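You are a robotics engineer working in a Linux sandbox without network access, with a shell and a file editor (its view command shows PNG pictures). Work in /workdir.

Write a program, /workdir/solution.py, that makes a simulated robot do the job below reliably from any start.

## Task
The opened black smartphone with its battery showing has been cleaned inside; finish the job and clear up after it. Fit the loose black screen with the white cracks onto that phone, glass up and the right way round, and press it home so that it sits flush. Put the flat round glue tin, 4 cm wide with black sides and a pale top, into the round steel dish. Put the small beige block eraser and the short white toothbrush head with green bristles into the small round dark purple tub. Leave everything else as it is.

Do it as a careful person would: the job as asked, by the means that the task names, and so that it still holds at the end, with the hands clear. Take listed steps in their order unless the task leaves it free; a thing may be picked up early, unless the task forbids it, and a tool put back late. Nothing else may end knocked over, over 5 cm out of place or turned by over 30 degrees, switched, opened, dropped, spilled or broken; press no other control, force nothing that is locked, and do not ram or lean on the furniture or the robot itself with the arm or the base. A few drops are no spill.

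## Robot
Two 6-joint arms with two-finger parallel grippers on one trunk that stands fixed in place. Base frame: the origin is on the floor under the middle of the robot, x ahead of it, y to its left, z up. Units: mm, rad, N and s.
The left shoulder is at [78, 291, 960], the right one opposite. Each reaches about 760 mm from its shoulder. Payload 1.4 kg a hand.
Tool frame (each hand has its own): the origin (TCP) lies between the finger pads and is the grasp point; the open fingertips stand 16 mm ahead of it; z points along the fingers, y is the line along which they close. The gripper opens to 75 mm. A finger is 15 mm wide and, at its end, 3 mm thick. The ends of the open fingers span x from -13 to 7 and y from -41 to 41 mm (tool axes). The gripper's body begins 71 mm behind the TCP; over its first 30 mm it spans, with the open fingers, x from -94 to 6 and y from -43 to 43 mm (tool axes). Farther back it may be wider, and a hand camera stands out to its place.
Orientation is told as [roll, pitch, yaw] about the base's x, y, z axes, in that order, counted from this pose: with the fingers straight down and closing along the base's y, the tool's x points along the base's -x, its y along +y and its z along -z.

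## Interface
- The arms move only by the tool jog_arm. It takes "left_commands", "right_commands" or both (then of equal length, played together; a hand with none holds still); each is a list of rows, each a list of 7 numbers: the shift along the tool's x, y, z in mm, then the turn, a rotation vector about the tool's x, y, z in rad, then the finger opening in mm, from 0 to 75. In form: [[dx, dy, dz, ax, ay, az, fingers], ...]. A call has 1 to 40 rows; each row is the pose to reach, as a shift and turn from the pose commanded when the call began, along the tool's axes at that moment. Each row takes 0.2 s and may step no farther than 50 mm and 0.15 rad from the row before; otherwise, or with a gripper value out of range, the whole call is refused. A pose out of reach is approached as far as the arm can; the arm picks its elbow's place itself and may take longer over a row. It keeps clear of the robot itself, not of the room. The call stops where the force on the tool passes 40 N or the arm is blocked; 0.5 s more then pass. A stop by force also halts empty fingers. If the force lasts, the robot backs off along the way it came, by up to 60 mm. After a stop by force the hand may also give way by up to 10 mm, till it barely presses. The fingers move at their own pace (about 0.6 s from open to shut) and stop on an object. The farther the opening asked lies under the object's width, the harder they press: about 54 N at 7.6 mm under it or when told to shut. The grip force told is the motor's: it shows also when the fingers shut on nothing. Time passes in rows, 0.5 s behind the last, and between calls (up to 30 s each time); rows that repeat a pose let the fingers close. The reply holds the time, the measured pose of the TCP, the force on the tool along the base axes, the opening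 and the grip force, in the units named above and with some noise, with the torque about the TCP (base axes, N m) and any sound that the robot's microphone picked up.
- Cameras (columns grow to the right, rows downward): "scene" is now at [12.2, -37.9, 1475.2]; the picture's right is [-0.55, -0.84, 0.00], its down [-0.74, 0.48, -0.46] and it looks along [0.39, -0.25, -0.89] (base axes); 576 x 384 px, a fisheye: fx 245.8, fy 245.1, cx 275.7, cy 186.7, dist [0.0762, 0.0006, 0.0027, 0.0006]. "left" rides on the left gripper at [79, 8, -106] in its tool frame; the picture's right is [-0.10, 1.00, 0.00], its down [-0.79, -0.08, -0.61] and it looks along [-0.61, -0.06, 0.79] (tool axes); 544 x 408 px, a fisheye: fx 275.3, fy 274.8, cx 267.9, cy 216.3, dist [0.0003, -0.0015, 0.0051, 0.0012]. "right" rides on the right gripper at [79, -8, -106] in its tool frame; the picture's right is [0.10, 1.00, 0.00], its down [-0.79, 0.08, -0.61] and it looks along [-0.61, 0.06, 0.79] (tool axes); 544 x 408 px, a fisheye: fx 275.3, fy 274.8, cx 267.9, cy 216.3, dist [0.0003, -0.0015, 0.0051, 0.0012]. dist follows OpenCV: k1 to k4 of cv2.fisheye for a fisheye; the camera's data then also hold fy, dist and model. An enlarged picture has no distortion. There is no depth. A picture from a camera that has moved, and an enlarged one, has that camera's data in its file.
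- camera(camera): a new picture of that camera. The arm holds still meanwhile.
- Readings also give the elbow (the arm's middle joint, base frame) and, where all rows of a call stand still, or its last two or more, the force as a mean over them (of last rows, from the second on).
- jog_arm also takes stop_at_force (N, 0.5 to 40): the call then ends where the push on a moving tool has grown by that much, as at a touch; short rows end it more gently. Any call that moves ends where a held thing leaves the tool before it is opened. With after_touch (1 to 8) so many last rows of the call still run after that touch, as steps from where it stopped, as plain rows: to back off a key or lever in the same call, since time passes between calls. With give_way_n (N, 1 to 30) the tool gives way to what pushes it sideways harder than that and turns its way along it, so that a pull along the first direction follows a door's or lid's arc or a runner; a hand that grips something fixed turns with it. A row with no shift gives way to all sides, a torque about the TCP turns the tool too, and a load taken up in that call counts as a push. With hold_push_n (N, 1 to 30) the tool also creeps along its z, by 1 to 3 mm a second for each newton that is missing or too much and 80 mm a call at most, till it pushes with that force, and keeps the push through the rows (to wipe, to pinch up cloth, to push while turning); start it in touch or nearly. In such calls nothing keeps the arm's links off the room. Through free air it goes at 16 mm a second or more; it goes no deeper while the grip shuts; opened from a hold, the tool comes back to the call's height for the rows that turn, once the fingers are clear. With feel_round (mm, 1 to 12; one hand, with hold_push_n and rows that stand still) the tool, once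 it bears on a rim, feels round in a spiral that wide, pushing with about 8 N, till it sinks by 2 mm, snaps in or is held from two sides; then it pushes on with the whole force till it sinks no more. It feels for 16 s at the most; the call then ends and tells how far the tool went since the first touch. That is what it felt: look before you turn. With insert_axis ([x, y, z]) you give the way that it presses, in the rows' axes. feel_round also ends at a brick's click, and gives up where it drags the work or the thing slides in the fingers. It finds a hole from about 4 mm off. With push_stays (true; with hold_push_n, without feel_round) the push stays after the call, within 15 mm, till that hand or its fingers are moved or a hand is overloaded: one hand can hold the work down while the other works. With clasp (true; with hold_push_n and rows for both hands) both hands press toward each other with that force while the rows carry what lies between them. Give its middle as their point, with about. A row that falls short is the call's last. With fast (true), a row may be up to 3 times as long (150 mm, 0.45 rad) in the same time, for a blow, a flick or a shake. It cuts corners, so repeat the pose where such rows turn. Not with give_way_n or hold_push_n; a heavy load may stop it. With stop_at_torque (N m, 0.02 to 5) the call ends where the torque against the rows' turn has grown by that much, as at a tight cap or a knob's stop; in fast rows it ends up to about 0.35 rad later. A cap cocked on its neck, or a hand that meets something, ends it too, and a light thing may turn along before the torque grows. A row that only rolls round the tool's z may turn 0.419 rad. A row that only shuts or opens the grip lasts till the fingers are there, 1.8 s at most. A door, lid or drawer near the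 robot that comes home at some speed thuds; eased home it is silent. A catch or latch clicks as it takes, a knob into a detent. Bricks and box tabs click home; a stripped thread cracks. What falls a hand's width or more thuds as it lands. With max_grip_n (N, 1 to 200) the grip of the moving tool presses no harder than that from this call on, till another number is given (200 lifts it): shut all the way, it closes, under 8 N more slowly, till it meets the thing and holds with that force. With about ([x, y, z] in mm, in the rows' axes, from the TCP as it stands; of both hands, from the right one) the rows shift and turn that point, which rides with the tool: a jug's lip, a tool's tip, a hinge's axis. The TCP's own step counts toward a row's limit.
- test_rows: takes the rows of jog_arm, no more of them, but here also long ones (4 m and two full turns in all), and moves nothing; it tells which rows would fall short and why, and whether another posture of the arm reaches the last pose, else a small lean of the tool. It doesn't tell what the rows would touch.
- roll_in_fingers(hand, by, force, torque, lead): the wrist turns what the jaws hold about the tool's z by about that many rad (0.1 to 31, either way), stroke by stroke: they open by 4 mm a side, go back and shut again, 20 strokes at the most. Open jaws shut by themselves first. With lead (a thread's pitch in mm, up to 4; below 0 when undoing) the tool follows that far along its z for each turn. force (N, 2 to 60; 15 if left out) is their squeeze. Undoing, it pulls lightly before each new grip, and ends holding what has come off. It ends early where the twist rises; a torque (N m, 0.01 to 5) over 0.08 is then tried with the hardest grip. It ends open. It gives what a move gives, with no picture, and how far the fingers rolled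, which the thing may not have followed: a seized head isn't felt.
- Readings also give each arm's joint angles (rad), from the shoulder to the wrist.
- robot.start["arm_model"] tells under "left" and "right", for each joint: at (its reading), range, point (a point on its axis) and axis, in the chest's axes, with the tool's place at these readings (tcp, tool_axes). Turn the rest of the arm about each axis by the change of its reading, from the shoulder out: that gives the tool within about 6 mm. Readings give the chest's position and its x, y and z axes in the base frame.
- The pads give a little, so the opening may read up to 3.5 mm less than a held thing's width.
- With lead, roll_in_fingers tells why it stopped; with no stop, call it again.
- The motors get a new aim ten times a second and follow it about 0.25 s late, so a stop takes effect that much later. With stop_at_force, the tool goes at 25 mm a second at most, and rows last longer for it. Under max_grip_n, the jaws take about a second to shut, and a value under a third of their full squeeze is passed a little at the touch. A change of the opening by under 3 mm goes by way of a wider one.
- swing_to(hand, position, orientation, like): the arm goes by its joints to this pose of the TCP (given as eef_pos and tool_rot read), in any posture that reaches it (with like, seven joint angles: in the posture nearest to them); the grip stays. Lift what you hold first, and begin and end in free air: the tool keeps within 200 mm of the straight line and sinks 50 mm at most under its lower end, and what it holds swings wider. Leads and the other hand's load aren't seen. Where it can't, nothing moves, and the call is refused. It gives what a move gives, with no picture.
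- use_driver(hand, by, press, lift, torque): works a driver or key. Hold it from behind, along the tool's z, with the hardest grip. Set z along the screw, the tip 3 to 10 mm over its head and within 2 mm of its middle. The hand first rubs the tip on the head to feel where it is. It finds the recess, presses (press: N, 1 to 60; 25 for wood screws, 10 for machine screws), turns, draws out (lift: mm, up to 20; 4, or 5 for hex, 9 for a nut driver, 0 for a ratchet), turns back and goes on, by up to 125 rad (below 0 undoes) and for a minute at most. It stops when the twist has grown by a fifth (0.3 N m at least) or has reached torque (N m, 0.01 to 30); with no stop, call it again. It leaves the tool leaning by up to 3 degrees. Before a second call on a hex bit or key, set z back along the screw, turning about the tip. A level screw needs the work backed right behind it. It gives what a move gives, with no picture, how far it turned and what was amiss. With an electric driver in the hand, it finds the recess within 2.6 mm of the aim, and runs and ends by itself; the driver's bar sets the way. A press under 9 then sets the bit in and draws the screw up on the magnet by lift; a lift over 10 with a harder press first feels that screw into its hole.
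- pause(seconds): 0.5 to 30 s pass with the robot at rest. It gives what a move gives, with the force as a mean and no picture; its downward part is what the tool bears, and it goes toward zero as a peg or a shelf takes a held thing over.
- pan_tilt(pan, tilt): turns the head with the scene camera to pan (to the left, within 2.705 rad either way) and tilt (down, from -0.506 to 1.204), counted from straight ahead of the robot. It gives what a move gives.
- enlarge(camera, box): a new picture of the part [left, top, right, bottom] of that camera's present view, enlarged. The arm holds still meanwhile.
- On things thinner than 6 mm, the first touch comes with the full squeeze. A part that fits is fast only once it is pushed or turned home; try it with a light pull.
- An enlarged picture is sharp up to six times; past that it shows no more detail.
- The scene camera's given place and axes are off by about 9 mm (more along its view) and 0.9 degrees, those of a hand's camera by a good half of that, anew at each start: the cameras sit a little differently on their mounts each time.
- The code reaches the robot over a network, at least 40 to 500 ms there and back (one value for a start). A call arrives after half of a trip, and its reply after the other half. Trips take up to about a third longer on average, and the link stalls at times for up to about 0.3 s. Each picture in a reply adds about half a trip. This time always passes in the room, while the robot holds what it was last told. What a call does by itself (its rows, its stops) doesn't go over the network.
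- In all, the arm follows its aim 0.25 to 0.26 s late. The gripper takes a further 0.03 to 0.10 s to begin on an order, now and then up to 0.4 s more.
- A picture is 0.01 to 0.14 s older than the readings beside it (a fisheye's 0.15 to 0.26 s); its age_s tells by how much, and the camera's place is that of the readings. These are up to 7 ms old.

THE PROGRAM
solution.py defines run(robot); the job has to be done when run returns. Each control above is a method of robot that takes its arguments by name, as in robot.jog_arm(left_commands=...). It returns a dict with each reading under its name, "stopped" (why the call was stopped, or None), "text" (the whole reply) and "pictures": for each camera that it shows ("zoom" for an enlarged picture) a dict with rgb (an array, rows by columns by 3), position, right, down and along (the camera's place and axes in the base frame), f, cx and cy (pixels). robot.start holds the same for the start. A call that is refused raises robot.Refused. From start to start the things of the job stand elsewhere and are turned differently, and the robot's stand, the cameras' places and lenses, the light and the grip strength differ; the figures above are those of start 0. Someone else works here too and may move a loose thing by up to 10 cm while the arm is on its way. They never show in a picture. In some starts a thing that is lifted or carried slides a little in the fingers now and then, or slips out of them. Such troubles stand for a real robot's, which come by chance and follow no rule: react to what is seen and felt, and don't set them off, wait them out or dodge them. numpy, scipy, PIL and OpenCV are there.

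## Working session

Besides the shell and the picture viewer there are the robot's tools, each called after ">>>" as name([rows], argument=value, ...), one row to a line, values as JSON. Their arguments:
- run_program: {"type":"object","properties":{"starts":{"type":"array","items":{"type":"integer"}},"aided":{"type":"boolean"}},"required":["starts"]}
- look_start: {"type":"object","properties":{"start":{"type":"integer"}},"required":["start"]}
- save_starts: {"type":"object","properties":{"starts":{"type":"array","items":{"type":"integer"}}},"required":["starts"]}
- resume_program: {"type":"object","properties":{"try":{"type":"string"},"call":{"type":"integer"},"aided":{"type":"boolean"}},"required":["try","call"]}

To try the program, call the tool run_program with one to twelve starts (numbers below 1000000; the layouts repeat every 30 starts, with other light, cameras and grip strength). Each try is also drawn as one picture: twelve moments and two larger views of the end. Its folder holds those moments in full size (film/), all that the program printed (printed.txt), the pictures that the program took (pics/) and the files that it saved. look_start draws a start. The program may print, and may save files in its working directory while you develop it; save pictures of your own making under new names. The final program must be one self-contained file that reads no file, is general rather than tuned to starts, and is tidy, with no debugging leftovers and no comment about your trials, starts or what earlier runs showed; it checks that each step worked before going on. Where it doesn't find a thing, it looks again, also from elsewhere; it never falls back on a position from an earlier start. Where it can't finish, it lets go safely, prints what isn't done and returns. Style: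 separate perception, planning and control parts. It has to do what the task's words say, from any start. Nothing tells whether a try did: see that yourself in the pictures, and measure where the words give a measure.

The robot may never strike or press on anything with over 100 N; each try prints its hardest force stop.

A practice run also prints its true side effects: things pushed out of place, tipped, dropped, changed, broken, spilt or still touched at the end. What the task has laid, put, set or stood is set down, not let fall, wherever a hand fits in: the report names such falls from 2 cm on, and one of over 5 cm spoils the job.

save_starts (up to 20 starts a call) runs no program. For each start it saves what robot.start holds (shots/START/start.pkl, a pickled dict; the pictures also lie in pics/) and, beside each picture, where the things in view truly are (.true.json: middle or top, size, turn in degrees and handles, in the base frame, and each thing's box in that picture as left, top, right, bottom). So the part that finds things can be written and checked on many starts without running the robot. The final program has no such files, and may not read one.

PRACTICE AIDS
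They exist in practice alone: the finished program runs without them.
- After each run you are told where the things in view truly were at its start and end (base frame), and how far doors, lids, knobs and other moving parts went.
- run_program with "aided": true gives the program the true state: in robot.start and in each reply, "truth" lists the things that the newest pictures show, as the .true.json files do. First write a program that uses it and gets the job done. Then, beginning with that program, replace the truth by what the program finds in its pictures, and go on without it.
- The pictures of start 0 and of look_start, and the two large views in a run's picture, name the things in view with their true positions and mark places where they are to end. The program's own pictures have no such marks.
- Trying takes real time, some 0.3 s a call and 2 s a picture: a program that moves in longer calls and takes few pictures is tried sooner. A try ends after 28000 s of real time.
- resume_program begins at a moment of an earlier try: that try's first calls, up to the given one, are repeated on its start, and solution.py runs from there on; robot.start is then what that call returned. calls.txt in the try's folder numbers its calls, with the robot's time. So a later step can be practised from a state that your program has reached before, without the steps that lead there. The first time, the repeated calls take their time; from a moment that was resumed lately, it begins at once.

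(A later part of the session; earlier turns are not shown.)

>>> run_program(starts=[60,61,62,63,64,65,66,67,68,69])

```text
start 60: the program ran to its end; ended at 492 s after 231 calls; force stops 0; side effects: screw dish was pushed out of place; picture: runs/041_start60/film.png
truly, at the start (base frame, mm): cracked phone middle [459.0, -44.0, 766.0], turned -93.0 degrees; UV glue tin middle [465.0, 95.0, 768.0], turned -90.0 degrees; screw dish top [658.0, 35.0, 784.0], turned -90.0 degrees; rubber eraser middle [581.0, -55.0, 773.0], turned -90.0 degrees; screw tub middle [386.0, 94.0, 781.0], turned 5.0 degrees; toothbrush head middle [523.0, 94.0, 769.0], turned -43.0 degrees; abrasive pad middle [408.0, -363.0, 767.0], turned -91.0 degrees; data plug middle [391.0, -331.0, 768.0], turned 165.0 degrees; tape wad middle [391.0, 292.0, 761.0], turned -90.0 degrees; backlight panel middle [476.0, 225.0, 761.0], turned -177.0 degrees; cracked screen middle [383.0, -40.0, 765.0], turned -92.0 degrees; glue crumb middle [397.0, -269.0, 764.0], turned -90.0 degrees; back film middle [469.0, -346.0, 766.0], turned -90.0 degrees; flux syringe plunger middle [437.0, -290.0, 766.0], slid to 0.0 (shut 0.0, open 19.0); charging port flex middle [534.0, 116.0, 766.0], turned -118.0 degrees; laminator power switch middle [347.0, 425.0, 809.0], turned to -12.0 degrees (shut -12.0, open 12.0)
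truly, at the end (base frame, mm): cracked phone middle [459.0, -44.0, 766.0], turned -93.0 degrees; UV glue tin middle [465.0, 62.0, 768.0], turned -90.0 degrees; screw dish top [733.0, 14.0, 781.0], turned -87.0 degrees; rubber eraser middle [384.0, 93.0, 773.0], turned -65.0 degrees; screw tub middle [386.0, 94.0, 781.0], turned 5.0 degrees; toothbrush head middle [382.0, 100.0, 784.0], turned -34.0 degrees; laminator power switch middle [347.0, 425.0, 809.0], turned to -12.0 degrees (shut -12.0, open 12.0); laminator lid middle [486.0, 452.0, 861.0], turned to -0.0 degrees (shut 0.0, open 100.0); laminator start button middle [351.0, 470.0, 810.0], slid to -0.0 (shut 0.0, open 2.0); tape wad middle [391.0, 292.0, 761.0], turned -90.0 degrees; contact strip middle [394.0, 277.0, 760.0], turned -90.0 degrees; data plug middle [391.0, -331.0, 768.0], turned 165.0 degrees; glue crumb middle [397.0, -269.0, 764.0], turned -90.0 degrees; abrasive pad middle [408.0, -363.0, 767.0], turned -91.0 degrees; vacuum laminator middle [485.0, 452.0, 806.0], turned -90.0 degrees; flux syringe plunger middle [437.0, -290.0, 766.0], slid to 0.0 (shut 0.0, open 19.0)
truly, parts that move: flux syringe plunger slides from 0 (shut) to 19 (open) mm: 0 at the start, 0 to 0 on the way, 0 at the end; laminator power switch turns from -12 (shut) to 12 (open) degrees: -12 at the start, -12 to -12 on the way, -12 at the end; steel tweezers arm turns from 3 (shut) to 0 (open) degrees: 3 at the start, 3 to 3 on the way, 3 at the end; laminator lid turns from 0 (shut) to 100 (open) degrees: -0 at the start, -0 to -0 on the way, -0 at the end; laminator start button slides from 0 (shut) to 2 (open) mm: -0 at the start, -0 to -0 on the way, -0 at the end; black tweezers arm turns from 3 (shut) to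 0 (open) degrees: 3 at the start, 3 to 3 on the way, 3 at the end; glue syringe plunger slides from 0 (shut) to 19 (open) mm: 0 at the start, 0 to 0 on the way, 0 at the end; three key slides from 0 (shut) to 1 (open) mm: -0 at the start, -0 to -0 on the way, -0 at the end
Starting over: the tin has moved
Starting over: the dish has moved
Not done: the tin is not in the dish

start 61: the program ran to its end; ended at 449 s after 197 calls; force stops 0; side effects: screw dish was pushed out of place; picture: runs/041_start61/film.png
truly, at the start (base frame, mm): cracked phone middle [459.0, -44.0, 766.0], turned -93.0 degrees; UV glue tin middle [465.0, 95.0, 768.0], turned -90.0 degrees; screw dish top [658.0, 35.0, 784.0], turned -90.0 degrees; rubber eraser middle [581.0, -55.0, 773.0], turned -90.0 degrees; screw tub middle [396.0, 93.0, 780.0], turned -3.0 degrees; toothbrush head middle [523.0, 94.0, 769.0], turned -43.0 degrees; cracked screen middle [383.0, -40.0, 765.0], turned -92.0 degrees; steel spatula middle [408.0, -204.0, 765.0], turned 54.0 degrees; black tweezers arm middle [446.0, -199.0, 767.0], turned to 3.0 degrees (shut 3.0, open 0.0); black tweezers middle [453.0, -195.0, 764.0], turned 29.0 degrees; phone battery middle [458.0, -54.0, 766.0], turned -93.0 degrees; glue crumb middle [397.0, -269.0, 764.0], turned -90.0 degrees; tape wad middle [391.0, 292.0, 761.0], turned -90.0 degrees; glue syringe plunger middle [467.0, -208.0, 766.0], slid to 0.0 (shut 0.0, open 19.0); glue syringe middle [499.0, -189.0, 766.0], turned -150.0 degrees; backlight panel middle [476.0, 225.0, 761.0], turned -177.0 degrees
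truly, at the end (base frame, mm): cracked phone middle [445.0, -38.0, 766.0], turned -83.0 degrees; UV glue tin middle [462.0, 98.0, 768.0], turned -88.0 degrees; screw dish top [724.0, 12.0, 782.0], turned -87.0 degrees; rubber eraser middle [395.0, 95.0, 773.0], turned -64.0 degrees; screw tub middle [397.0, 97.0, 780.0], turned -4.0 degrees; toothbrush head middle [395.0, 101.0, 783.0], turned -38.0 degrees; laminator power switch middle [347.0, 425.0, 809.0], turned to -12.0 degrees (shut -12.0, open 12.0); laminator lid middle [486.0, 452.0, 861.0], turned to -0.0 degrees (shut 0.0, open 100.0); laminator start button middle [351.0, 470.0, 810.0], slid to -0.0 (shut 0.0, open 2.0); data plug middle [391.0, -331.0, 768.0], turned 165.0 degrees; glue crumb middle [397.0, -269.0, 764.0], turned -90.0 degrees; abrasive pad middle [408.0, -363.0, 767.0], turned -91.0 degrees; flux syringe plunger middle [437.0, -290.0, 766.0], slid to 0.0 (shut 0.0, open 19.0); tape wad middle [391.0, 292.0, 761.0], turned -90.0 degrees; contact strip middle [388.0, 279.0, 760.0], turned -90.0 degrees; steel spatula middle [408.0, -204.0, 765.0], turned 54.0 degrees
truly, parts that move: black tweezers arm turns from 3 (shut) to 0 (open) degrees: 3 at the start, 3 to 3 on the way, 3 at the end; glue syringe plunger slides from 0 (shut) to 19 (open) mm: 0 at the start, 0 to 0 on the way, 0 at the end; flux syringe plunger slides from 0 (shut) to 19 (open) mm: 0 at the start, 0 to 0 on the way, 0 at the end; laminator power switch turns from -12 (shut) to 12 (open) degrees: -12 at the start, -12 to -12 on the way, -12 at the end; laminator lid turns from 0 (shut) to 100 (open) degrees: -0 at the start, -0 to -0 on the way, -0 at the end; laminator start button slides from 0 (shut) to 2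 (open) mm: -0 at the start, -0 to -0 on the way, -0 at the end; steel tweezers arm turns from 3 (shut) to 0 (open) degrees: 3 at the start, 3 to 3 on the way, 3 at the end
Starting over: the dish has moved
Not done: the tin is not in the dish

start 62: the program ran to its end; ended at 298 s after 140 calls; force stops 0; side effects: none; picture: runs/041_start62/film.png
truly, at the start (base frame, mm): cracked phone middle [409.0, -44.0, 766.0], turned -93.0 degrees; UV glue tin middle [415.0, 95.0, 768.0], turned -90.0 degrees; screw dish top [608.0, 35.0, 784.0], turned -90.0 degrees; rubber eraser middle [531.0, -55.0, 773.0], turned -90.0 degrees; screw tub middle [339.0, 86.0, 780.0], turned -176.0 degrees; toothbrush head middle [473.0, 94.0, 769.0], turned -43.0 degrees; tape wad middle [341.0, 292.0, 761.0], turned -90.0 degrees; backlight panel middle [426.0, 225.0, 761.0], turned -177.0 degrees; cracked screen middle [333.0, -40.0, 765.0], turned -92.0 degrees; steel spatula middle [358.0, -204.0, 765.0], turned 54.0 degrees; charging port flex middle [484.0, 116.0, 766.0], turned -118.0 degrees; black tweezers arm middle [396.0, -199.0, 767.0], turned to 3.0 degrees (shut 3.0, open 0.0); black tweezers middle [403.0, -195.0, 764.0], turned 29.0 degrees; phone battery middle [408.0, -54.0, 766.0], turned -93.0 degrees; laminator power switch middle [297.0, 425.0, 809.0], turned to -12.0 degrees (shut -12.0, open 12.0); glue crumb middle [347.0, -269.0, 764.0], turned -90.0 degrees
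truly, at the end (base frame, mm): cracked phone middle [409.0, -44.0, 766.0], turned -93.0 degrees; UV glue tin middle [586.0, 24.0, 790.0], turned -107.0 degrees; screw dish top [608.0, 35.0, 784.0], turned -90.0 degrees; rubber eraser middle [337.0, 89.0, 772.0], turned -104.0 degrees; screw tub middle [339.0, 86.0, 780.0], turned -176.0 degrees; toothbrush head middle [337.0, 90.0, 783.0], turned -38.0 degrees; laminator lid middle [436.0, 452.0, 861.0], turned to -0.0 degrees (shut 0.0, open 100.0); data plug middle [341.0, -331.0, 768.0], turned 165.0 degrees; glue crumb middle [347.0, -269.0, 764.0], turned -90.0 degrees; abrasive pad middle [358.0, -363.0, 767.0], turned -91.0 degrees; flux syringe plunger middle [387.0, -290.0, 766.0], slid to 0.0 (shut 0.0, open 19.0); steel tweezers arm middle [413.0, -308.0, 767.0], turned to 3.0 degrees (shut 3.0, open 0.0); tape wad middle [341.0, 292.0, 761.0], turned -90.0 degrees; contact strip middle [338.0, 279.0, 760.0], turned -90.0 degrees; steel spatula middle [358.0, -204.0, 765.0], turned 54.0 degrees; contact strip middle [344.0, 277.0, 760.0], turned -90.0 degrees
truly, parts that move: black tweezers arm turns from 3 (shut) to 0 (open) degrees: 3 at the start, 3 to 3 on the way, 3 at the end; laminator power switch turns from -12 (shut) to 12 (open) degrees: -12 at the start, -12 to -12 on the way, -12 at the end; glue syringe plunger slides from 0 (shut) to 19 (open) mm: 0 at the start, 0 to 0 on the way, 0 at the end; flux syringe plunger slides from 0 (shut) to 19 (open) mm: 0 at the start, 0 to 0 on the way, 0 at the end; laminator lid turns from 0 (shut) to 100 (open) degrees: -0 at the start, -0 to -0 on the way, -0 at the end; laminator start button slides from 0 (shut) to 2 (open) mm: -0 at the start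, -0 to -0 on the way, -0 at the end; steel tweezers arm turns from 3 (shut) to 0 (open) degrees: 3 at the start, 3 to 3 on the way, 3 at the end
The job is done.

start 63: the program ran to its end; ended at 351 s after 152 calls; force stops 0; side effects: none; picture: runs/041_start63/film.png
truly, at the start (base frame, mm): cracked phone middle [459.0, -44.0, 766.0], turned -93.0 degrees; UV glue tin middle [465.0, 95.0, 768.0], turned -90.0 degrees; screw dish top [658.0, 35.0, 784.0], turned -90.0 degrees; rubber eraser middle [581.0, -55.0, 773.0], turned -90.0 degrees; screw tub middle [384.0, 88.0, 781.0], turned -78.0 degrees; toothbrush head middle [523.0, 94.0, 769.0], turned -43.0 degrees; cracked screen middle [383.0, -40.0, 765.0], turned -92.0 degrees; steel spatula middle [408.0, -204.0, 765.0], turned 54.0 degrees; black tweezers arm middle [446.0, -199.0, 767.0], turned to 3.0 degrees (shut 3.0, open 0.0); black tweezers middle [453.0, -195.0, 764.0], turned 29.0 degrees; phone battery middle [458.0, -54.0, 766.0], turned -93.0 degrees; glue crumb middle [397.0, -269.0, 764.0], turned -90.0 degrees; tape wad middle [391.0, 292.0, 761.0], turned -90.0 degrees; glue syringe middle [499.0, -189.0, 766.0], turned -150.0 degrees; backlight panel middle [476.0, 225.0, 761.0], turned -177.0 degrees; flux syringe plunger middle [437.0, -290.0, 766.0], slid to 0.0 (shut 0.0, open 19.0)
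truly, at the end (base frame, mm): cracked phone middle [460.0, -44.0, 766.0], turned -93.0 degrees; UV glue tin middle [640.0, 42.0, 790.0], turned -156.0 degrees; screw dish top [658.0, 35.0, 784.0], turned -90.0 degrees; rubber eraser middle [387.0, 87.0, 773.0], turned -63.0 degrees; screw tub middle [384.0, 88.0, 781.0], turned -78.0 degrees; toothbrush head middle [382.0, 92.0, 784.0], turned -32.0 degrees; laminator lid middle [486.0, 452.0, 861.0], turned to -0.0 degrees (shut 0.0, open 100.0); data plug middle [391.0, -331.0, 768.0], turned 165.0 degrees; glue crumb middle [397.0, -269.0, 764.0], turned -90.0 degrees; abrasive pad middle [408.0, -363.0, 767.0], turned -91.0 degrees; tape wad middle [391.0, 292.0, 761.0], turned -90.0 degrees; contact strip middle [388.0, 279.0, 760.0], turned -90.0 degrees; contact strip middle [394.0, 277.0, 760.0], turned -90.0 degrees; flux syringe plunger middle [437.0, -290.0, 766.0], slid to 0.0 (shut 0.0, open 19.0); steel spatula middle [408.0, -204.0, 765.0], turned 54.0 degrees; steel tweezers arm middle [463.0, -308.0, 767.0], turned to 3.0 degrees (shut 3.0, open 0.0)
truly, parts that move: black tweezers arm turns from 3 (shut) to 0 (open) degrees: 3 at the start, 3 to 3 on the way, 3 at the end; flux syringe plunger slides from 0 (shut) to 19 (open) mm: 0 at the start, 0 to 0 on the way, 0 at the end; laminator power switch turns from -12 (shut) to 12 (open) degrees: -12 at the start, -12 to -12 on the way, -12 at the end; laminator lid turns from 0 (shut) to 100 (open) degrees: -0 at the start, -0 to -0 on the way, -0 at the end; laminator start button slides from 0 (shut) to 2 (open) mm: -0 at the start, -0 to -0 on the way, -0 at the end; steel tweezers arm turns from 3 (shut) to 0 (open) degrees: 3 at the start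, 3 to 3 on the way, 3 at the end; glue syringe plunger slides from 0 (shut) to 19 (open) mm: 0 at the start, 0 to 0 on the way, 0 at the end
The job is done.

start 64: the program ran to its end; ended at 313 s after 156 calls; force stops 0; side effects: none; picture: runs/041_start64/film.png
truly, at the start (base frame, mm): cracked phone middle [459.0, -94.0, 766.0], turned -93.0 degrees; UV glue tin middle [465.0, 45.0, 768.0], turned -90.0 degrees; screw dish top [658.0, -15.0, 784.0], turned -90.0 degrees; rubber eraser middle [581.0, -105.0, 773.0], turned -90.0 degrees; screw tub middle [383.0, 35.0, 780.0], turned -91.0 degrees; toothbrush head middle [523.0, 44.0, 769.0], turned -43.0 degrees; cracked screen middle [383.0, -90.0, 765.0], turned -92.0 degrees; tape wad middle [391.0, 242.0, 761.0], turned -90.0 degrees; phone battery middle [458.0, -104.0, 766.0], turned -93.0 degrees; steel spatula middle [408.0, -254.0, 765.0], turned 54.0 degrees; black tweezers arm middle [446.0, -249.0, 767.0], turned to 3.0 degrees (shut 3.0, open 0.0); black tweezers middle [453.0, -245.0, 764.0], turned 29.0 degrees; backlight panel middle [476.0, 175.0, 761.0], turned -177.0 degrees; laminator power switch middle [347.0, 375.0, 809.0], turned to -12.0 degrees (shut -12.0, open 12.0); glue syringe plunger middle [467.0, -258.0, 766.0], slid to 0.0 (shut 0.0, open 19.0); glue crumb middle [397.0, -319.0, 764.0], turned -90.0 degrees
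truly, at the end (base frame, mm): cracked phone middle [460.0, -94.0, 766.0], turned -93.0 degrees; UV glue tin middle [640.0, -27.0, 790.0], turned -125.0 degrees; screw dish top [658.0, -15.0, 784.0], turned -90.0 degrees; rubber eraser middle [383.0, 36.0, 772.0], turned -64.0 degrees; screw tub middle [383.0, 35.0, 780.0], turned -91.0 degrees; toothbrush head middle [381.0, 38.0, 783.0], turned -55.0 degrees; laminator lid middle [486.0, 402.0, 861.0], turned to -0.0 degrees (shut 0.0, open 100.0); vacuum laminator middle [485.0, 402.0, 806.0], turned -90.0 degrees; glue crumb middle [397.0, -319.0, 764.0], turned -90.0 degrees; tape wad middle [391.0, 242.0, 761.0], turned -90.0 degrees; data plug middle [391.0, -381.0, 768.0], turned 165.0 degrees; contact strip middle [394.0, 227.0, 760.0], turned -90.0 degrees; steel spatula middle [408.0, -254.0, 765.0], turned 54.0 degrees; flux syringe plunger middle [437.0, -340.0, 766.0], slid to 0.0 (shut 0.0, open 19.0); abrasive pad middle [408.0, -413.0, 767.0], turned -91.0 degrees; black tweezers arm middle [446.0, -249.0, 767.0], turned to 3.0 degrees (shut 3.0, open 0.0)
truly, parts that move: black tweezers arm turns from 3 (shut) to 0 (open) degrees: 3 at the start, 3 to 3 on the way, 3 at the end; laminator power switch turns from -12 (shut) to 12 (open) degrees: -12 at the start, -12 to -12 on the way, -12 at the end; glue syringe plunger slides from 0 (shut) to 19 (open) mm: 0 at the start, 0 to 0 on the way, 0 at the end; flux syringe plunger slides from 0 (shut) to 19 (open) mm: 0 at the start, 0 to 0 on the way, 0 at the end; laminator lid turns from 0 (shut) to 100 (open) degrees: -0 at the start, -0 to -0 on the way, -0 at the end; laminator start button slides from 0 (shut) to 2 (open) mm: -0 at the start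, -0 to -0 on the way, -0 at the end; three key slides from 0 (shut) to 1 (open) mm: -0 at the start, -0 to -0 on the way, -0 at the end; six key slides from 0 (shut) to 1 (open) mm: -0 at the start, -0 to -0 on the way, -0 at the end
Starting over: the tin has moved
The job is done.

start 65: the program ran to its end; ended at 318 s after 143 calls; force stops 0; side effects: none; picture: runs/041_start65/film.png
truly, at the start (base frame, mm): cracked phone middle [459.0, 6.0, 766.0], turned -93.0 degrees; UV glue tin middle [465.0, 145.0, 768.0], turned -90.0 degrees; screw dish top [658.0, 85.0, 784.0], turned -90.0 degrees; rubber eraser middle [581.0, -5.0, 773.0], turned -90.0 degrees; screw tub middle [390.0, 135.0, 779.0], turned 178.0 degrees; toothbrush head middle [523.0, 144.0, 769.0], turned -43.0 degrees; tape wad middle [391.0, 342.0, 761.0], turned -90.0 degrees; backlight panel middle [476.0, 275.0, 761.0], turned -177.0 degrees; abrasive pad middle [408.0, -313.0, 767.0], turned -91.0 degrees; data plug middle [391.0, -281.0, 768.0], turned 165.0 degrees; charging port flex middle [534.0, 166.0, 766.0], turned -118.0 degrees; cracked screen middle [383.0, 10.0, 765.0], turned -92.0 degrees; back film middle [469.0, -296.0, 766.0], turned -90.0 degrees; laminator power switch middle [347.0, 475.0, 809.0], turned to -12.0 degrees (shut -12.0, open 12.0); steel tweezers arm middle [463.0, -258.0, 767.0], turned to 3.0 degrees (shut 3.0, open 0.0); steel tweezers middle [469.0, -256.0, 764.0], turned 16.0 degrees
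truly, at the end (base frame, mm): cracked phone middle [461.0, 6.0, 766.0], turned -93.0 degrees; UV glue tin middle [635.0, 89.0, 790.0], turned -157.0 degrees; screw dish top [658.0, 85.0, 784.0], turned -90.0 degrees; rubber eraser middle [389.0, 138.0, 771.0], turned -101.0 degrees; screw tub middle [390.0, 135.0, 779.0], turned 178.0 degrees; toothbrush head middle [386.0, 139.0, 782.0], turned -51.0 degrees; data plug middle [391.0, -281.0, 768.0], turned 165.0 degrees; abrasive pad middle [408.0, -313.0, 767.0], turned -91.0 degrees; laminator lid middle [486.0, 502.0, 861.0], turned to -0.0 degrees (shut 0.0, open 100.0); glue crumb middle [397.0, -219.0, 764.0], turned -90.0 degrees; contact strip middle [388.0, 329.0, 760.0], turned -90.0 degrees; contact strip middle [394.0, 327.0, 760.0], turned -90.0 degrees; tape wad middle [391.0, 342.0, 761.0], turned -90.0 degrees; flux syringe plunger middle [437.0, -240.0, 766.0], slid to 0.0 (shut 0.0, open 19.0); steel tweezers arm middle [463.0, -258.0, 767.0], turned to 3.0 degrees (shut 3.0, open 0.0); back film middle [469.0, -296.0, 766.0], turned -90.0 degrees
truly, parts that move: laminator power switch turns from -12 (shut) to 12 (open) degrees: -12 at the start, -12 to -12 on the way, -12 at the end; steel tweezers arm turns from 3 (shut) to 0 (open) degrees: 3 at the start, 3 to 3 on the way, 3 at the end; flux syringe plunger slides from 0 (shut) to 19 (open) mm: 0 at the start, 0 to 0 on the way, 0 at the end; laminator lid turns from 0 (shut) to 100 (open) degrees: -0 at the start, -0 to -0 on the way, -0 at the end; laminator start button slides from 0 (shut) to 2 (open) mm: -0 at the start, -0 to -0 on the way, -0 at the end; black tweezers arm turns from 3 (shut) to 0 (open) degrees: 3 at the start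, 3 to 3 on the way, 3 at the end; glue syringe plunger slides from 0 (shut) to 19 (open) mm: 0 at the start, 0 to 0 on the way, 0 at the end
The job is done.

start 66: the program ran to its end; ended at 319 s after 139 calls; force stops 0; side effects: none; picture: runs/041_start66/film.png
truly, at the start (base frame, mm): cracked phone middle [459.0, -44.0, 766.0], turned -93.0 degrees; UV glue tin middle [465.0, 95.0, 768.0], turned -90.0 degrees; screw dish top [658.0, 35.0, 784.0], turned -90.0 degrees; rubber eraser middle [581.0, -55.0, 773.0], turned -90.0 degrees; screw tub middle [397.0, 84.0, 779.0], turned 178.0 degrees; toothbrush head middle [523.0, 94.0, 769.0], turned -43.0 degrees; abrasive pad middle [408.0, -363.0, 767.0], turned -91.0 degrees; data plug middle [391.0, -330.0, 768.0], turned 165.0 degrees; tape wad middle [391.0, 292.0, 761.0], turned -90.0 degrees; backlight panel middle [476.0, 225.0, 761.0], turned -177.0 degrees; cracked screen middle [383.0, -40.0, 765.0], turned -92.0 degrees; glue crumb middle [397.0, -269.0, 764.0], turned -90.0 degrees; charging port flex middle [534.0, 116.0, 766.0], turned -118.0 degrees; flux syringe plunger middle [437.0, -290.0, 766.0], slid to 0.0 (shut 0.0, open 19.0); back film middle [469.0, -346.0, 766.0], turned -90.0 degrees; steel tweezers arm middle [463.0, -308.0, 767.0], turned to 3.0 degrees (shut 3.0, open 0.0)
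truly, at the end (base frame, mm): cracked phone middle [460.0, -44.0, 766.0], turned -93.0 degrees; UV glue tin middle [635.0, 41.0, 790.0], turned -159.0 degrees; screw dish top [658.0, 35.0, 784.0], turned -90.0 degrees; rubber eraser middle [397.0, 84.0, 771.0], turned -66.0 degrees; screw tub middle [397.0, 84.0, 779.0], turned 178.0 degrees; toothbrush head middle [394.0, 91.0, 782.0], turned -42.0 degrees; laminator lid middle [486.0, 452.0, 861.0], turned to -0.0 degrees (shut 0.0, open 100.0); tape wad middle [391.0, 292.0, 761.0], turned -90.0 degrees; contact strip middle [388.0, 279.0, 760.0], turned -90.0 degrees; contact strip middle [393.0, 277.0, 760.0], turned -90.0 degrees; data plug middle [391.0, -330.0, 768.0], turned 165.0 degrees; glue crumb middle [397.0, -269.0, 764.0], turned -90.0 degrees; abrasive pad middle [408.0, -363.0, 767.0], turned -91.0 degrees; flux syringe plunger middle [437.0, -290.0, 766.0], slid to 0.0 (shut 0.0, open 19.0); vacuum laminator middle [485.0, 452.0, 806.0], turned -90.0 degrees; steel spatula middle [408.0, -204.0, 765.0], turned 54.0 degrees
truly, parts that move: flux syringe plunger slides from 0 (shut) to 19 (open) mm: 0 at the start, 0 to 0 on the way, 0 at the end; steel tweezers arm turns from 3 (shut) to 0 (open) degrees: 3 at the start, 3 to 3 on the way, 3 at the end; laminator power switch turns from -12 (shut) to 12 (open) degrees: -12 at the start, -12 to -12 on the way, -12 at the end; laminator lid turns from 0 (shut) to 100 (open) degrees: -0 at the start, -0 to -0 on the way, -0 at the end; laminator start button slides from 0 (shut) to 2 (open) mm: -0 at the start, -0 to -0 on the way, -0 at the end; black tweezers arm turns from 3 (shut) to 0 (open) degrees: 3 at the start, 3 to 3 on the way, 3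 at the end; glue syringe plunger slides from 0 (shut) to 19 (open) mm: 0 at the start, 0 to 0 on the way, 0 at the end
The job is done.

start 67: the program ran to its end; ended at 299 s after 143 calls; force stops 0; side effects: none; picture: runs/041_start67/film.png
truly, at the start (base frame, mm): cracked phone middle [459.0, -94.0, 766.0], turned -93.0 degrees; UV glue tin middle [458.0, 25.0, 768.0], turned 180.0 degrees; screw dish top [658.0, -15.0, 784.0], turned -90.0 degrees; rubber eraser middle [581.0, -105.0, 773.0], turned -90.0 degrees; screw tub middle [390.0, 49.0, 780.0], turned -90.0 degrees; toothbrush head middle [523.0, 44.0, 769.0], turned -43.0 degrees; cracked screen middle [383.0, -90.0, 765.0], turned -92.0 degrees; tape wad middle [391.0, 242.0, 761.0], turned -90.0 degrees; steel spatula middle [408.0, -254.0, 765.0], turned 54.0 degrees; phone battery middle [458.0, -104.0, 766.0], turned -93.0 degrees; black tweezers arm middle [446.0, -249.0, 767.0], turned to 3.0 degrees (shut 3.0, open 0.0); black tweezers middle [453.0, -245.0, 764.0], turned 29.0 degrees; backlight panel middle [476.0, 175.0, 761.0], turned -177.0 degrees; laminator power switch middle [347.0, 375.0, 809.0], turned to -12.0 degrees (shut -12.0, open 12.0); glue crumb middle [397.0, -319.0, 764.0], turned -90.0 degrees; glue syringe plunger middle [467.0, -258.0, 766.0], slid to 0.0 (shut 0.0, open 19.0)
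truly, at the end (base frame, mm): cracked phone middle [459.0, -94.0, 766.0], turned -93.0 degrees; UV glue tin middle [646.0, -22.0, 790.0], turned 97.0 degrees; screw dish top [658.0, -15.0, 784.0], turned -90.0 degrees; rubber eraser middle [391.0, 49.0, 773.0], turned -64.0 degrees; screw tub middle [390.0, 49.0, 780.0], turned -90.0 degrees; toothbrush head middle [391.0, 49.0, 783.0], turned -41.0 degrees; laminator lid middle [486.0, 402.0, 861.0], turned to -0.0 degrees (shut 0.0, open 100.0); glue crumb middle [397.0, -319.0, 764.0], turned -90.0 degrees; vacuum laminator middle [485.0, 402.0, 806.0], turned -90.0 degrees; data plug middle [391.0, -381.0, 768.0], turned 165.0 degrees; tape wad middle [391.0, 242.0, 761.0], turned -90.0 degrees; steel spatula middle [408.0, -254.0, 765.0], turned 54.0 degrees; contact strip middle [388.0, 229.0, 760.0], turned -90.0 degrees; contact strip middle [394.0, 227.0, 760.0], turned -90.0 degrees; flux syringe plunger middle [437.0, -340.0, 766.0], slid to 0.0 (shut 0.0, open 19.0); abrasive pad middle [408.0, -413.0, 767.0], turned -91.0 degrees
truly, parts that move: black tweezers arm turns from 3 (shut) to 0 (open) degrees: 3 at the start, 3 to 3 on the way, 3 at the end; laminator power switch turns from -12 (shut) to 12 (open) degrees: -12 at the start, -12 to -12 on the way, -12 at the end; glue syringe plunger slides from 0 (shut) to 19 (open) mm: 0 at the start, 0 to 0 on the way, 0 at the end; flux syringe plunger slides from 0 (shut) to 19 (open) mm: 0 at the start, 0 to 0 on the way, 0 at the end; laminator lid turns from 0 (shut) to 100 (open) degrees: -0 at the start, -0 to -0 on the way, -0 at the end; laminator start button slides from 0 (shut) to 2 (open) mm: -0 at the start, -0 to -0 on the way, -0 at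 the end; three key slides from 0 (shut) to 1 (open) mm: -0 at the start, -0 to -0 on the way, -0 at the end; six key slides from 0 (shut) to 1 (open) mm: -0 at the start, -0 to -0 on the way, -0 at the end
The job is done.

start 68: the program ran to its end; ended at 454 s after 186 calls; force stops 0; side effects: none; picture: runs/041_start68/film.png
truly, at the start (base frame, mm): cracked phone middle [409.0, -44.0, 766.0], turned -93.0 degrees; UV glue tin middle [400.0, 86.0, 768.0], turned 99.0 degrees; screw dish top [608.0, 35.0, 784.0], turned -90.0 degrees; rubber eraser middle [531.0, -55.0, 773.0], turned -90.0 degrees; screw tub middle [327.0, 90.0, 781.0], turned 1.0 degrees; toothbrush head middle [473.0, 94.0, 769.0], turned -43.0 degrees; tape wad middle [341.0, 292.0, 761.0], turned -90.0 degrees; backlight panel middle [426.0, 225.0, 761.0], turned -177.0 degrees; charging port flex middle [484.0, 116.0, 766.0], turned -118.0 degrees; abrasive pad middle [358.0, -363.0, 767.0], turned -91.0 degrees; data plug middle [341.0, -330.0, 768.0], turned 165.0 degrees; laminator power switch middle [297.0, 425.0, 809.0], turned to -12.0 degrees (shut -12.0, open 12.0); cracked screen middle [333.0, -40.0, 765.0], turned -92.0 degrees; phone battery middle [408.0, -54.0, 766.0], turned -93.0 degrees; laminator lid middle [436.0, 452.0, 861.0], turned to -0.0 degrees (shut 0.0, open 100.0); round pry pick middle [513.0, 38.0, 764.0], turned -90.0 degrees
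truly, at the end (base frame, mm): cracked phone middle [410.0, -44.0, 766.0], turned -93.0 degrees; UV glue tin middle [588.0, 41.0, 790.0], turned 116.0 degrees; screw dish top [608.0, 35.0, 784.0], turned -90.0 degrees; rubber eraser middle [328.0, 90.0, 773.0], turned -62.0 degrees; screw tub middle [327.0, 90.0, 781.0], turned 0.0 degrees; toothbrush head middle [324.0, 94.0, 784.0], turned -40.0 degrees; laminator lid middle [436.0, 452.0, 861.0], turned to -0.0 degrees (shut 0.0, open 100.0); tape wad middle [341.0, 292.0, 761.0], turned -90.0 degrees; contact strip middle [338.0, 279.0, 760.0], turned -90.0 degrees; contact strip middle [343.0, 277.0, 760.0], turned -90.0 degrees; vacuum laminator middle [435.0, 452.0, 806.0], turned -90.0 degrees; spray pump middle [635.0, 277.0, 924.0], slid to -0.0 (shut 0.0, open 6.0); data plug middle [341.0, -330.0, 768.0], turned 165.0 degrees; glue crumb middle [347.0, -269.0, 764.0], turned -90.0 degrees; abrasive pad middle [358.0, -363.0, 767.0], turned -91.0 degrees; flux syringe plunger middle [387.0, -290.0, 766.0], slid to 0.0 (shut 0.0, open 19.0)
truly, parts that move: laminator power switch turns from -12 (shut) to 12 (open) degrees: -12 at the start, -12 to -12 on the way, -12 at the end; laminator lid turns from 0 (shut) to 100 (open) degrees: -0 at the start, -0 to -0 on the way, -0 at the end; flux syringe plunger slides from 0 (shut) to 19 (open) mm: 0 at the start, 0 to 0 on the way, 0 at the end; steel tweezers arm turns from 3 (shut) to 0 (open) degrees: 3 at the start, 3 to 3 on the way, 3 at the end; laminator start button slides from 0 (shut) to 2 (open) mm: -0 at the start, -0 to -0 on the way, -0 at the end; spray pump slides from 0 (shut) to 6 (open) mm: -0 at the start, -0 to -0 on the way, -0 at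 the end; black tweezers arm turns from 3 (shut) to 0 (open) degrees: 3 at the start, 3 to 3 on the way, 3 at the end; glue syringe plunger slides from 0 (shut) to 19 (open) mm: 0 at the start, 0 to 0 on the way, 0 at the end
Starting over: stopped in row 9 (right hand): the held thing left the tool; the commanded pose is now the measured one
Starting over: the brush has moved
The job is done.

start 69: the program ran to its end; ended at 338 s after 165 calls; force stops 0; side effects: none; picture: runs/041_start69/film.png
truly, at the start (base frame, mm): cracked phone middle [409.0, -44.0, 766.0], turned -93.0 degrees; UV glue tin middle [415.0, 95.0, 768.0], turned -90.0 degrees; screw dish top [608.0, 35.0, 784.0], turned -90.0 degrees; rubber eraser middle [531.0, -55.0, 773.0], turned -90.0 degrees; screw tub middle [331.0, 95.0, 781.0], turned -109.0 degrees; toothbrush head middle [473.0, 94.0, 769.0], turned -43.0 degrees; tape wad middle [341.0, 292.0, 761.0], turned -90.0 degrees; backlight panel middle [426.0, 225.0, 761.0], turned -177.0 degrees; abrasive pad middle [358.0, -363.0, 767.0], turned -91.0 degrees; data plug middle [341.0, -330.0, 768.0], turned 165.0 degrees; charging port flex middle [484.0, 116.0, 766.0], turned -118.0 degrees; laminator power switch middle [297.0, 425.0, 809.0], turned to -12.0 degrees (shut -12.0, open 12.0); cracked screen middle [333.0, -40.0, 765.0], turned -92.0 degrees; back film middle [419.0, -346.0, 766.0], turned -90.0 degrees; glue crumb middle [347.0, -269.0, 764.0], turned -90.0 degrees; flux syringe plunger middle [387.0, -290.0, 766.0], slid to 0.0 (shut 0.0, open 19.0)
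truly, at the end (base frame, mm): cracked phone middle [410.0, -44.0, 766.0], turned -93.0 degrees; UV glue tin middle [591.0, 26.0, 790.0], turned -105.0 degrees; screw dish top [608.0, 35.0, 784.0], turned -90.0 degrees; rubber eraser middle [327.0, 98.0, 773.0], turned -106.0 degrees; screw tub middle [331.0, 95.0, 781.0], turned -109.0 degrees; toothbrush head middle [333.0, 100.0, 788.0], turned -40.0 degrees; laminator lid middle [436.0, 452.0, 861.0], turned to -0.0 degrees (shut 0.0, open 100.0); data plug middle [341.0, -330.0, 768.0], turned 165.0 degrees; tape wad middle [341.0, 292.0, 761.0], turned -90.0 degrees; contact strip middle [338.0, 279.0, 760.0], turned -90.0 degrees; contact strip middle [343.0, 277.0, 760.0], turned -90.0 degrees; glue crumb middle [347.0, -269.0, 764.0], turned -90.0 degrees; abrasive pad middle [358.0, -363.0, 767.0], turned -91.0 degrees; spray pump middle [635.0, 277.0, 924.0], slid to -0.0 (shut 0.0, open 6.0); flux syringe plunger middle [387.0, -290.0, 766.0], slid to 0.0 (shut 0.0, open 19.0); vacuum laminator middle [435.0, 452.0, 806.0], turned -90.0 degrees
truly, parts that move: laminator power switch turns from -12 (shut) to 12 (open) degrees: -12 at the start, -12 to -12 on the way, -12 at the end; flux syringe plunger slides from 0 (shut) to 19 (open) mm: 0 at the start, 0 to 0 on the way, 0 at the end; steel tweezers arm turns from 3 (shut) to 0 (open) degrees: 3 at the start, 3 to 3 on the way, 3 at the end; laminator lid turns from 0 (shut) to 100 (open) degrees: -0 at the start, -0 to -0 on the way, -0 at the end; laminator start button slides from 0 (shut) to 2 (open) mm: -0 at the start, -0 to -0 on the way, -0 at the end; spray pump slides from 0 (shut) to 6 (open) mm: -0 at the start, -0 to -0 on the way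, -0 at the end; black tweezers arm turns from 3 (shut) to 0 (open) degrees: 3 at the start, 3 to 3 on the way, 3 at the end; glue syringe plunger slides from 0 (shut) to 19 (open) mm: 0 at the start, 0 to 0 on the way, 0 at the end
Starting over: the brush has moved
The job is done.
```

```bash
cd /workdir; ls; ls runs | tail -30; ls runs/041_start60; cat runs/041_start60/printed.txt; cat runs/041_start60/calls.txt | head -150
```

```text
__pycache__
a.py
b.py
brief.sh
dev.py
e.py
ed.py
endcheck.py
mk.sh
mkfinal.sh
mont.py
parts
pics
runs
shots
solution.py
start0
t1.py
t10.py
t11.py
t2.py
t3.py
t4.py
t5.py
t6.py
t7.py
t8.py
t9.py
tab.py
tplan.py
v
x_drop.py
x_look.py
035_start0
036_start13
037_start10
037_start14
037_start2
037_start4
037_start5
037_start7
038_start0
039_start50
039_start51
039_start52
039_start53
039_start54
039_start55
039_start56
039_start57
039_start58
039_start59
040_start57
041_start60
041_start61
041_start62
041_start63
041_start64
041_start65
041_start66
041_start67
041_start68
041_start69
calls.txt
film
film.png
pics
printed.txt
solution.py
Starting over: the tin has moved
Starting over: the dish has moved
Not done: the tin is not in the dish
1 2.2 s jog_arm
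2 8.6 s jog_arm
3 10.1 s jog_arm
4 10.2 s enlarge
5 11.8 s jog_arm
6 11.9 s enlarge
7 14.0 s jog_arm
8 20.2 s jog_arm
9 21.7 s jog_arm
10 21.8 s enlarge
11 23.4 s jog_arm
12 23.6 s enlarge
13 25.2 s pan_tilt
14 25.3 s camera
15 25.4 s enlarge
16 25.5 s enlarge
17 25.6 s enlarge
18 25.7 s enlarge
19 25.8 s enlarge
20 25.9 s enlarge
21 41.9 s jog_arm
22 42.0 s camera
23 50.0 s jog_arm
24 56.4 s jog_arm
25 56.4 s camera
26 64.4 s jog_arm
27 72.3 s jog_arm
28 72.3 s camera
29 73.5 s enlarge
30 76.1 s jog_arm
31 77.3 s jog_arm
32 77.4 s camera
33 77.5 s enlarge
34 78.9 s jog_arm
35 80.1 s jog_arm
36 81.3 s jog_arm
37 82.4 s jog_arm
38 83.6 s jog_arm
39 84.8 s jog_arm
40 86.0 s jog_arm
41 86.0 s camera
42 86.1 s enlarge
43 87.7 s jog_arm
44 88.9 s jog_arm
45 90.0 s jog_arm
46 91.2 s jog_arm
47 92.4 s jog_arm
48 92.5 s camera
49 92.5 s enlarge
50 94.1 s jog_arm
51 95.4 s jog_arm
52 96.8 s jog_arm
53 99.1 s jog_arm
54 101.8 s jog_arm
55 101.9 s camera
56 102.0 s enlarge
57 105.1 s jog_arm
58 105.2 s camera
59 105.3 s enlarge
60 107.7 s jog_arm
61 107.7 s camera
62 107.8 s enlarge
63 110.0 s jog_arm
64 111.2 s jog_arm
65 112.3 s jog_arm
66 113.5 s jog_arm
67 113.6 s camera
68 113.7 s enlarge
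69 115.0 s jog_arm
70 116.2 s jog_arm
71 117.4 s jog_arm
72 118.5 s jog_arm
73 119.7 s jog_arm
74 119.8 s camera
75 119.9 s enlarge
76 121.2 s jog_arm
77 122.3 s jog_arm
78 123.6 s jog_arm
79 124.8 s jog_arm
80 125.9 s jog_arm
81 126.0 s camera
82 126.1 s enlarge
83 127.6 s jog_arm
84 129.6 s jog_arm
85 133.3 s jog_arm
86 134.9 s jog_arm
87 137.5 s jog_arm
88 139.5 s jog_arm
89 141.7 s jog_arm
90 149.6 s jog_arm
91 149.7 s enlarge
92 149.8 s enlarge
93 149.9 s enlarge
94 150.0 s enlarge
95 150.1 s enlarge
96 150.2 s enlarge
97 165.4 s jog_arm
98 165.4 s camera
99 168.0 s jog_arm
100 175.6 s jog_arm
101 175.6 s enlarge
102 175.7 s enlarge
103 175.8 s enlarge
104 175.9 s enlarge
105 176.0 s enlarge
106 176.1 s enlarge
107 191.9 s jog_arm
108 191.9 s camera
109 195.0 s jog_arm
110 195.1 s camera
111 197.0 s jog_arm
112 198.2 s jog_arm
113 200.2 s jog_arm
114 201.3 s jog_arm
115 202.5 s jog_arm
116 203.7 s jog_arm
117 206.4 s jog_arm
118 212.3 s jog_arm
119 212.3 s camera
120 214.2 s jog_arm
121 219.9 s jog_arm
122 221.7 s jog_arm
123 223.3 s jog_arm
124 225.7 s jog_arm
125 233.4 s jog_arm
126 233.5 s enlarge
127 233.6 s enlarge
128 233.7 s enlarge
129 233.8 s enlarge
130 233.9 s enlarge
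131 234.0 s enlarge
132 241.1 s enlarge
133 241.2 s enlarge
134 241.4 s enlarge
135 241.5 s enlarge
136 241.6 s enlarge
137 241.7 s enlarge
138 254.3 s jog_arm
139 254.4 s camera
140 259.1 s jog_arm
141 259.2 s camera
142 265.0 s jog_arm
143 265.1 s camera
144 272.7 s jog_arm
145 278.9 s jog_arm
146 278.9 s camera
147 283.6 s jog_arm
148 283.7 s camera
149 289.5 s jog_arm
150 289.5 s camera
```

```bash
cd /workdir; wc -l parts/*; cat mk.sh mkfinal.sh
```

```text
   101 parts/base0.py
    21 parts/e1.py
    32 parts/e2.py
    27 parts/e3.py
    36 parts/e4.py
    72 parts/e5.py
    88 parts/e6.py
    34 parts/e7.py
    20 parts/e8.py
    27 parts/e9.py
    94 parts/p0_geom.py
    96 parts/p1_view.py
   120 parts/p2_outline.py
   140 parts/p3_locate.py
   427 parts/p4_find.py
   102 parts/p5_arm.py
   266 parts/p6_plan.py
   277 parts/p7_hand.py
   422 parts/p8_job.py
    44 parts/x_debug.py
  2446 total
#!/bin/bash
cd /workdir; cat parts/p[0-9]*.py parts/x_debug.py "$@" > solution.py; python3 -m py_compile solution.py
#!/bin/bash
cd /workdir; cat parts/p[0-9]*.py | grep -v '#dbg *$' > solution.py; python3 -m py_compile solution.py && cp solution.py v/final_latest.py; wc -l solution.py
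```

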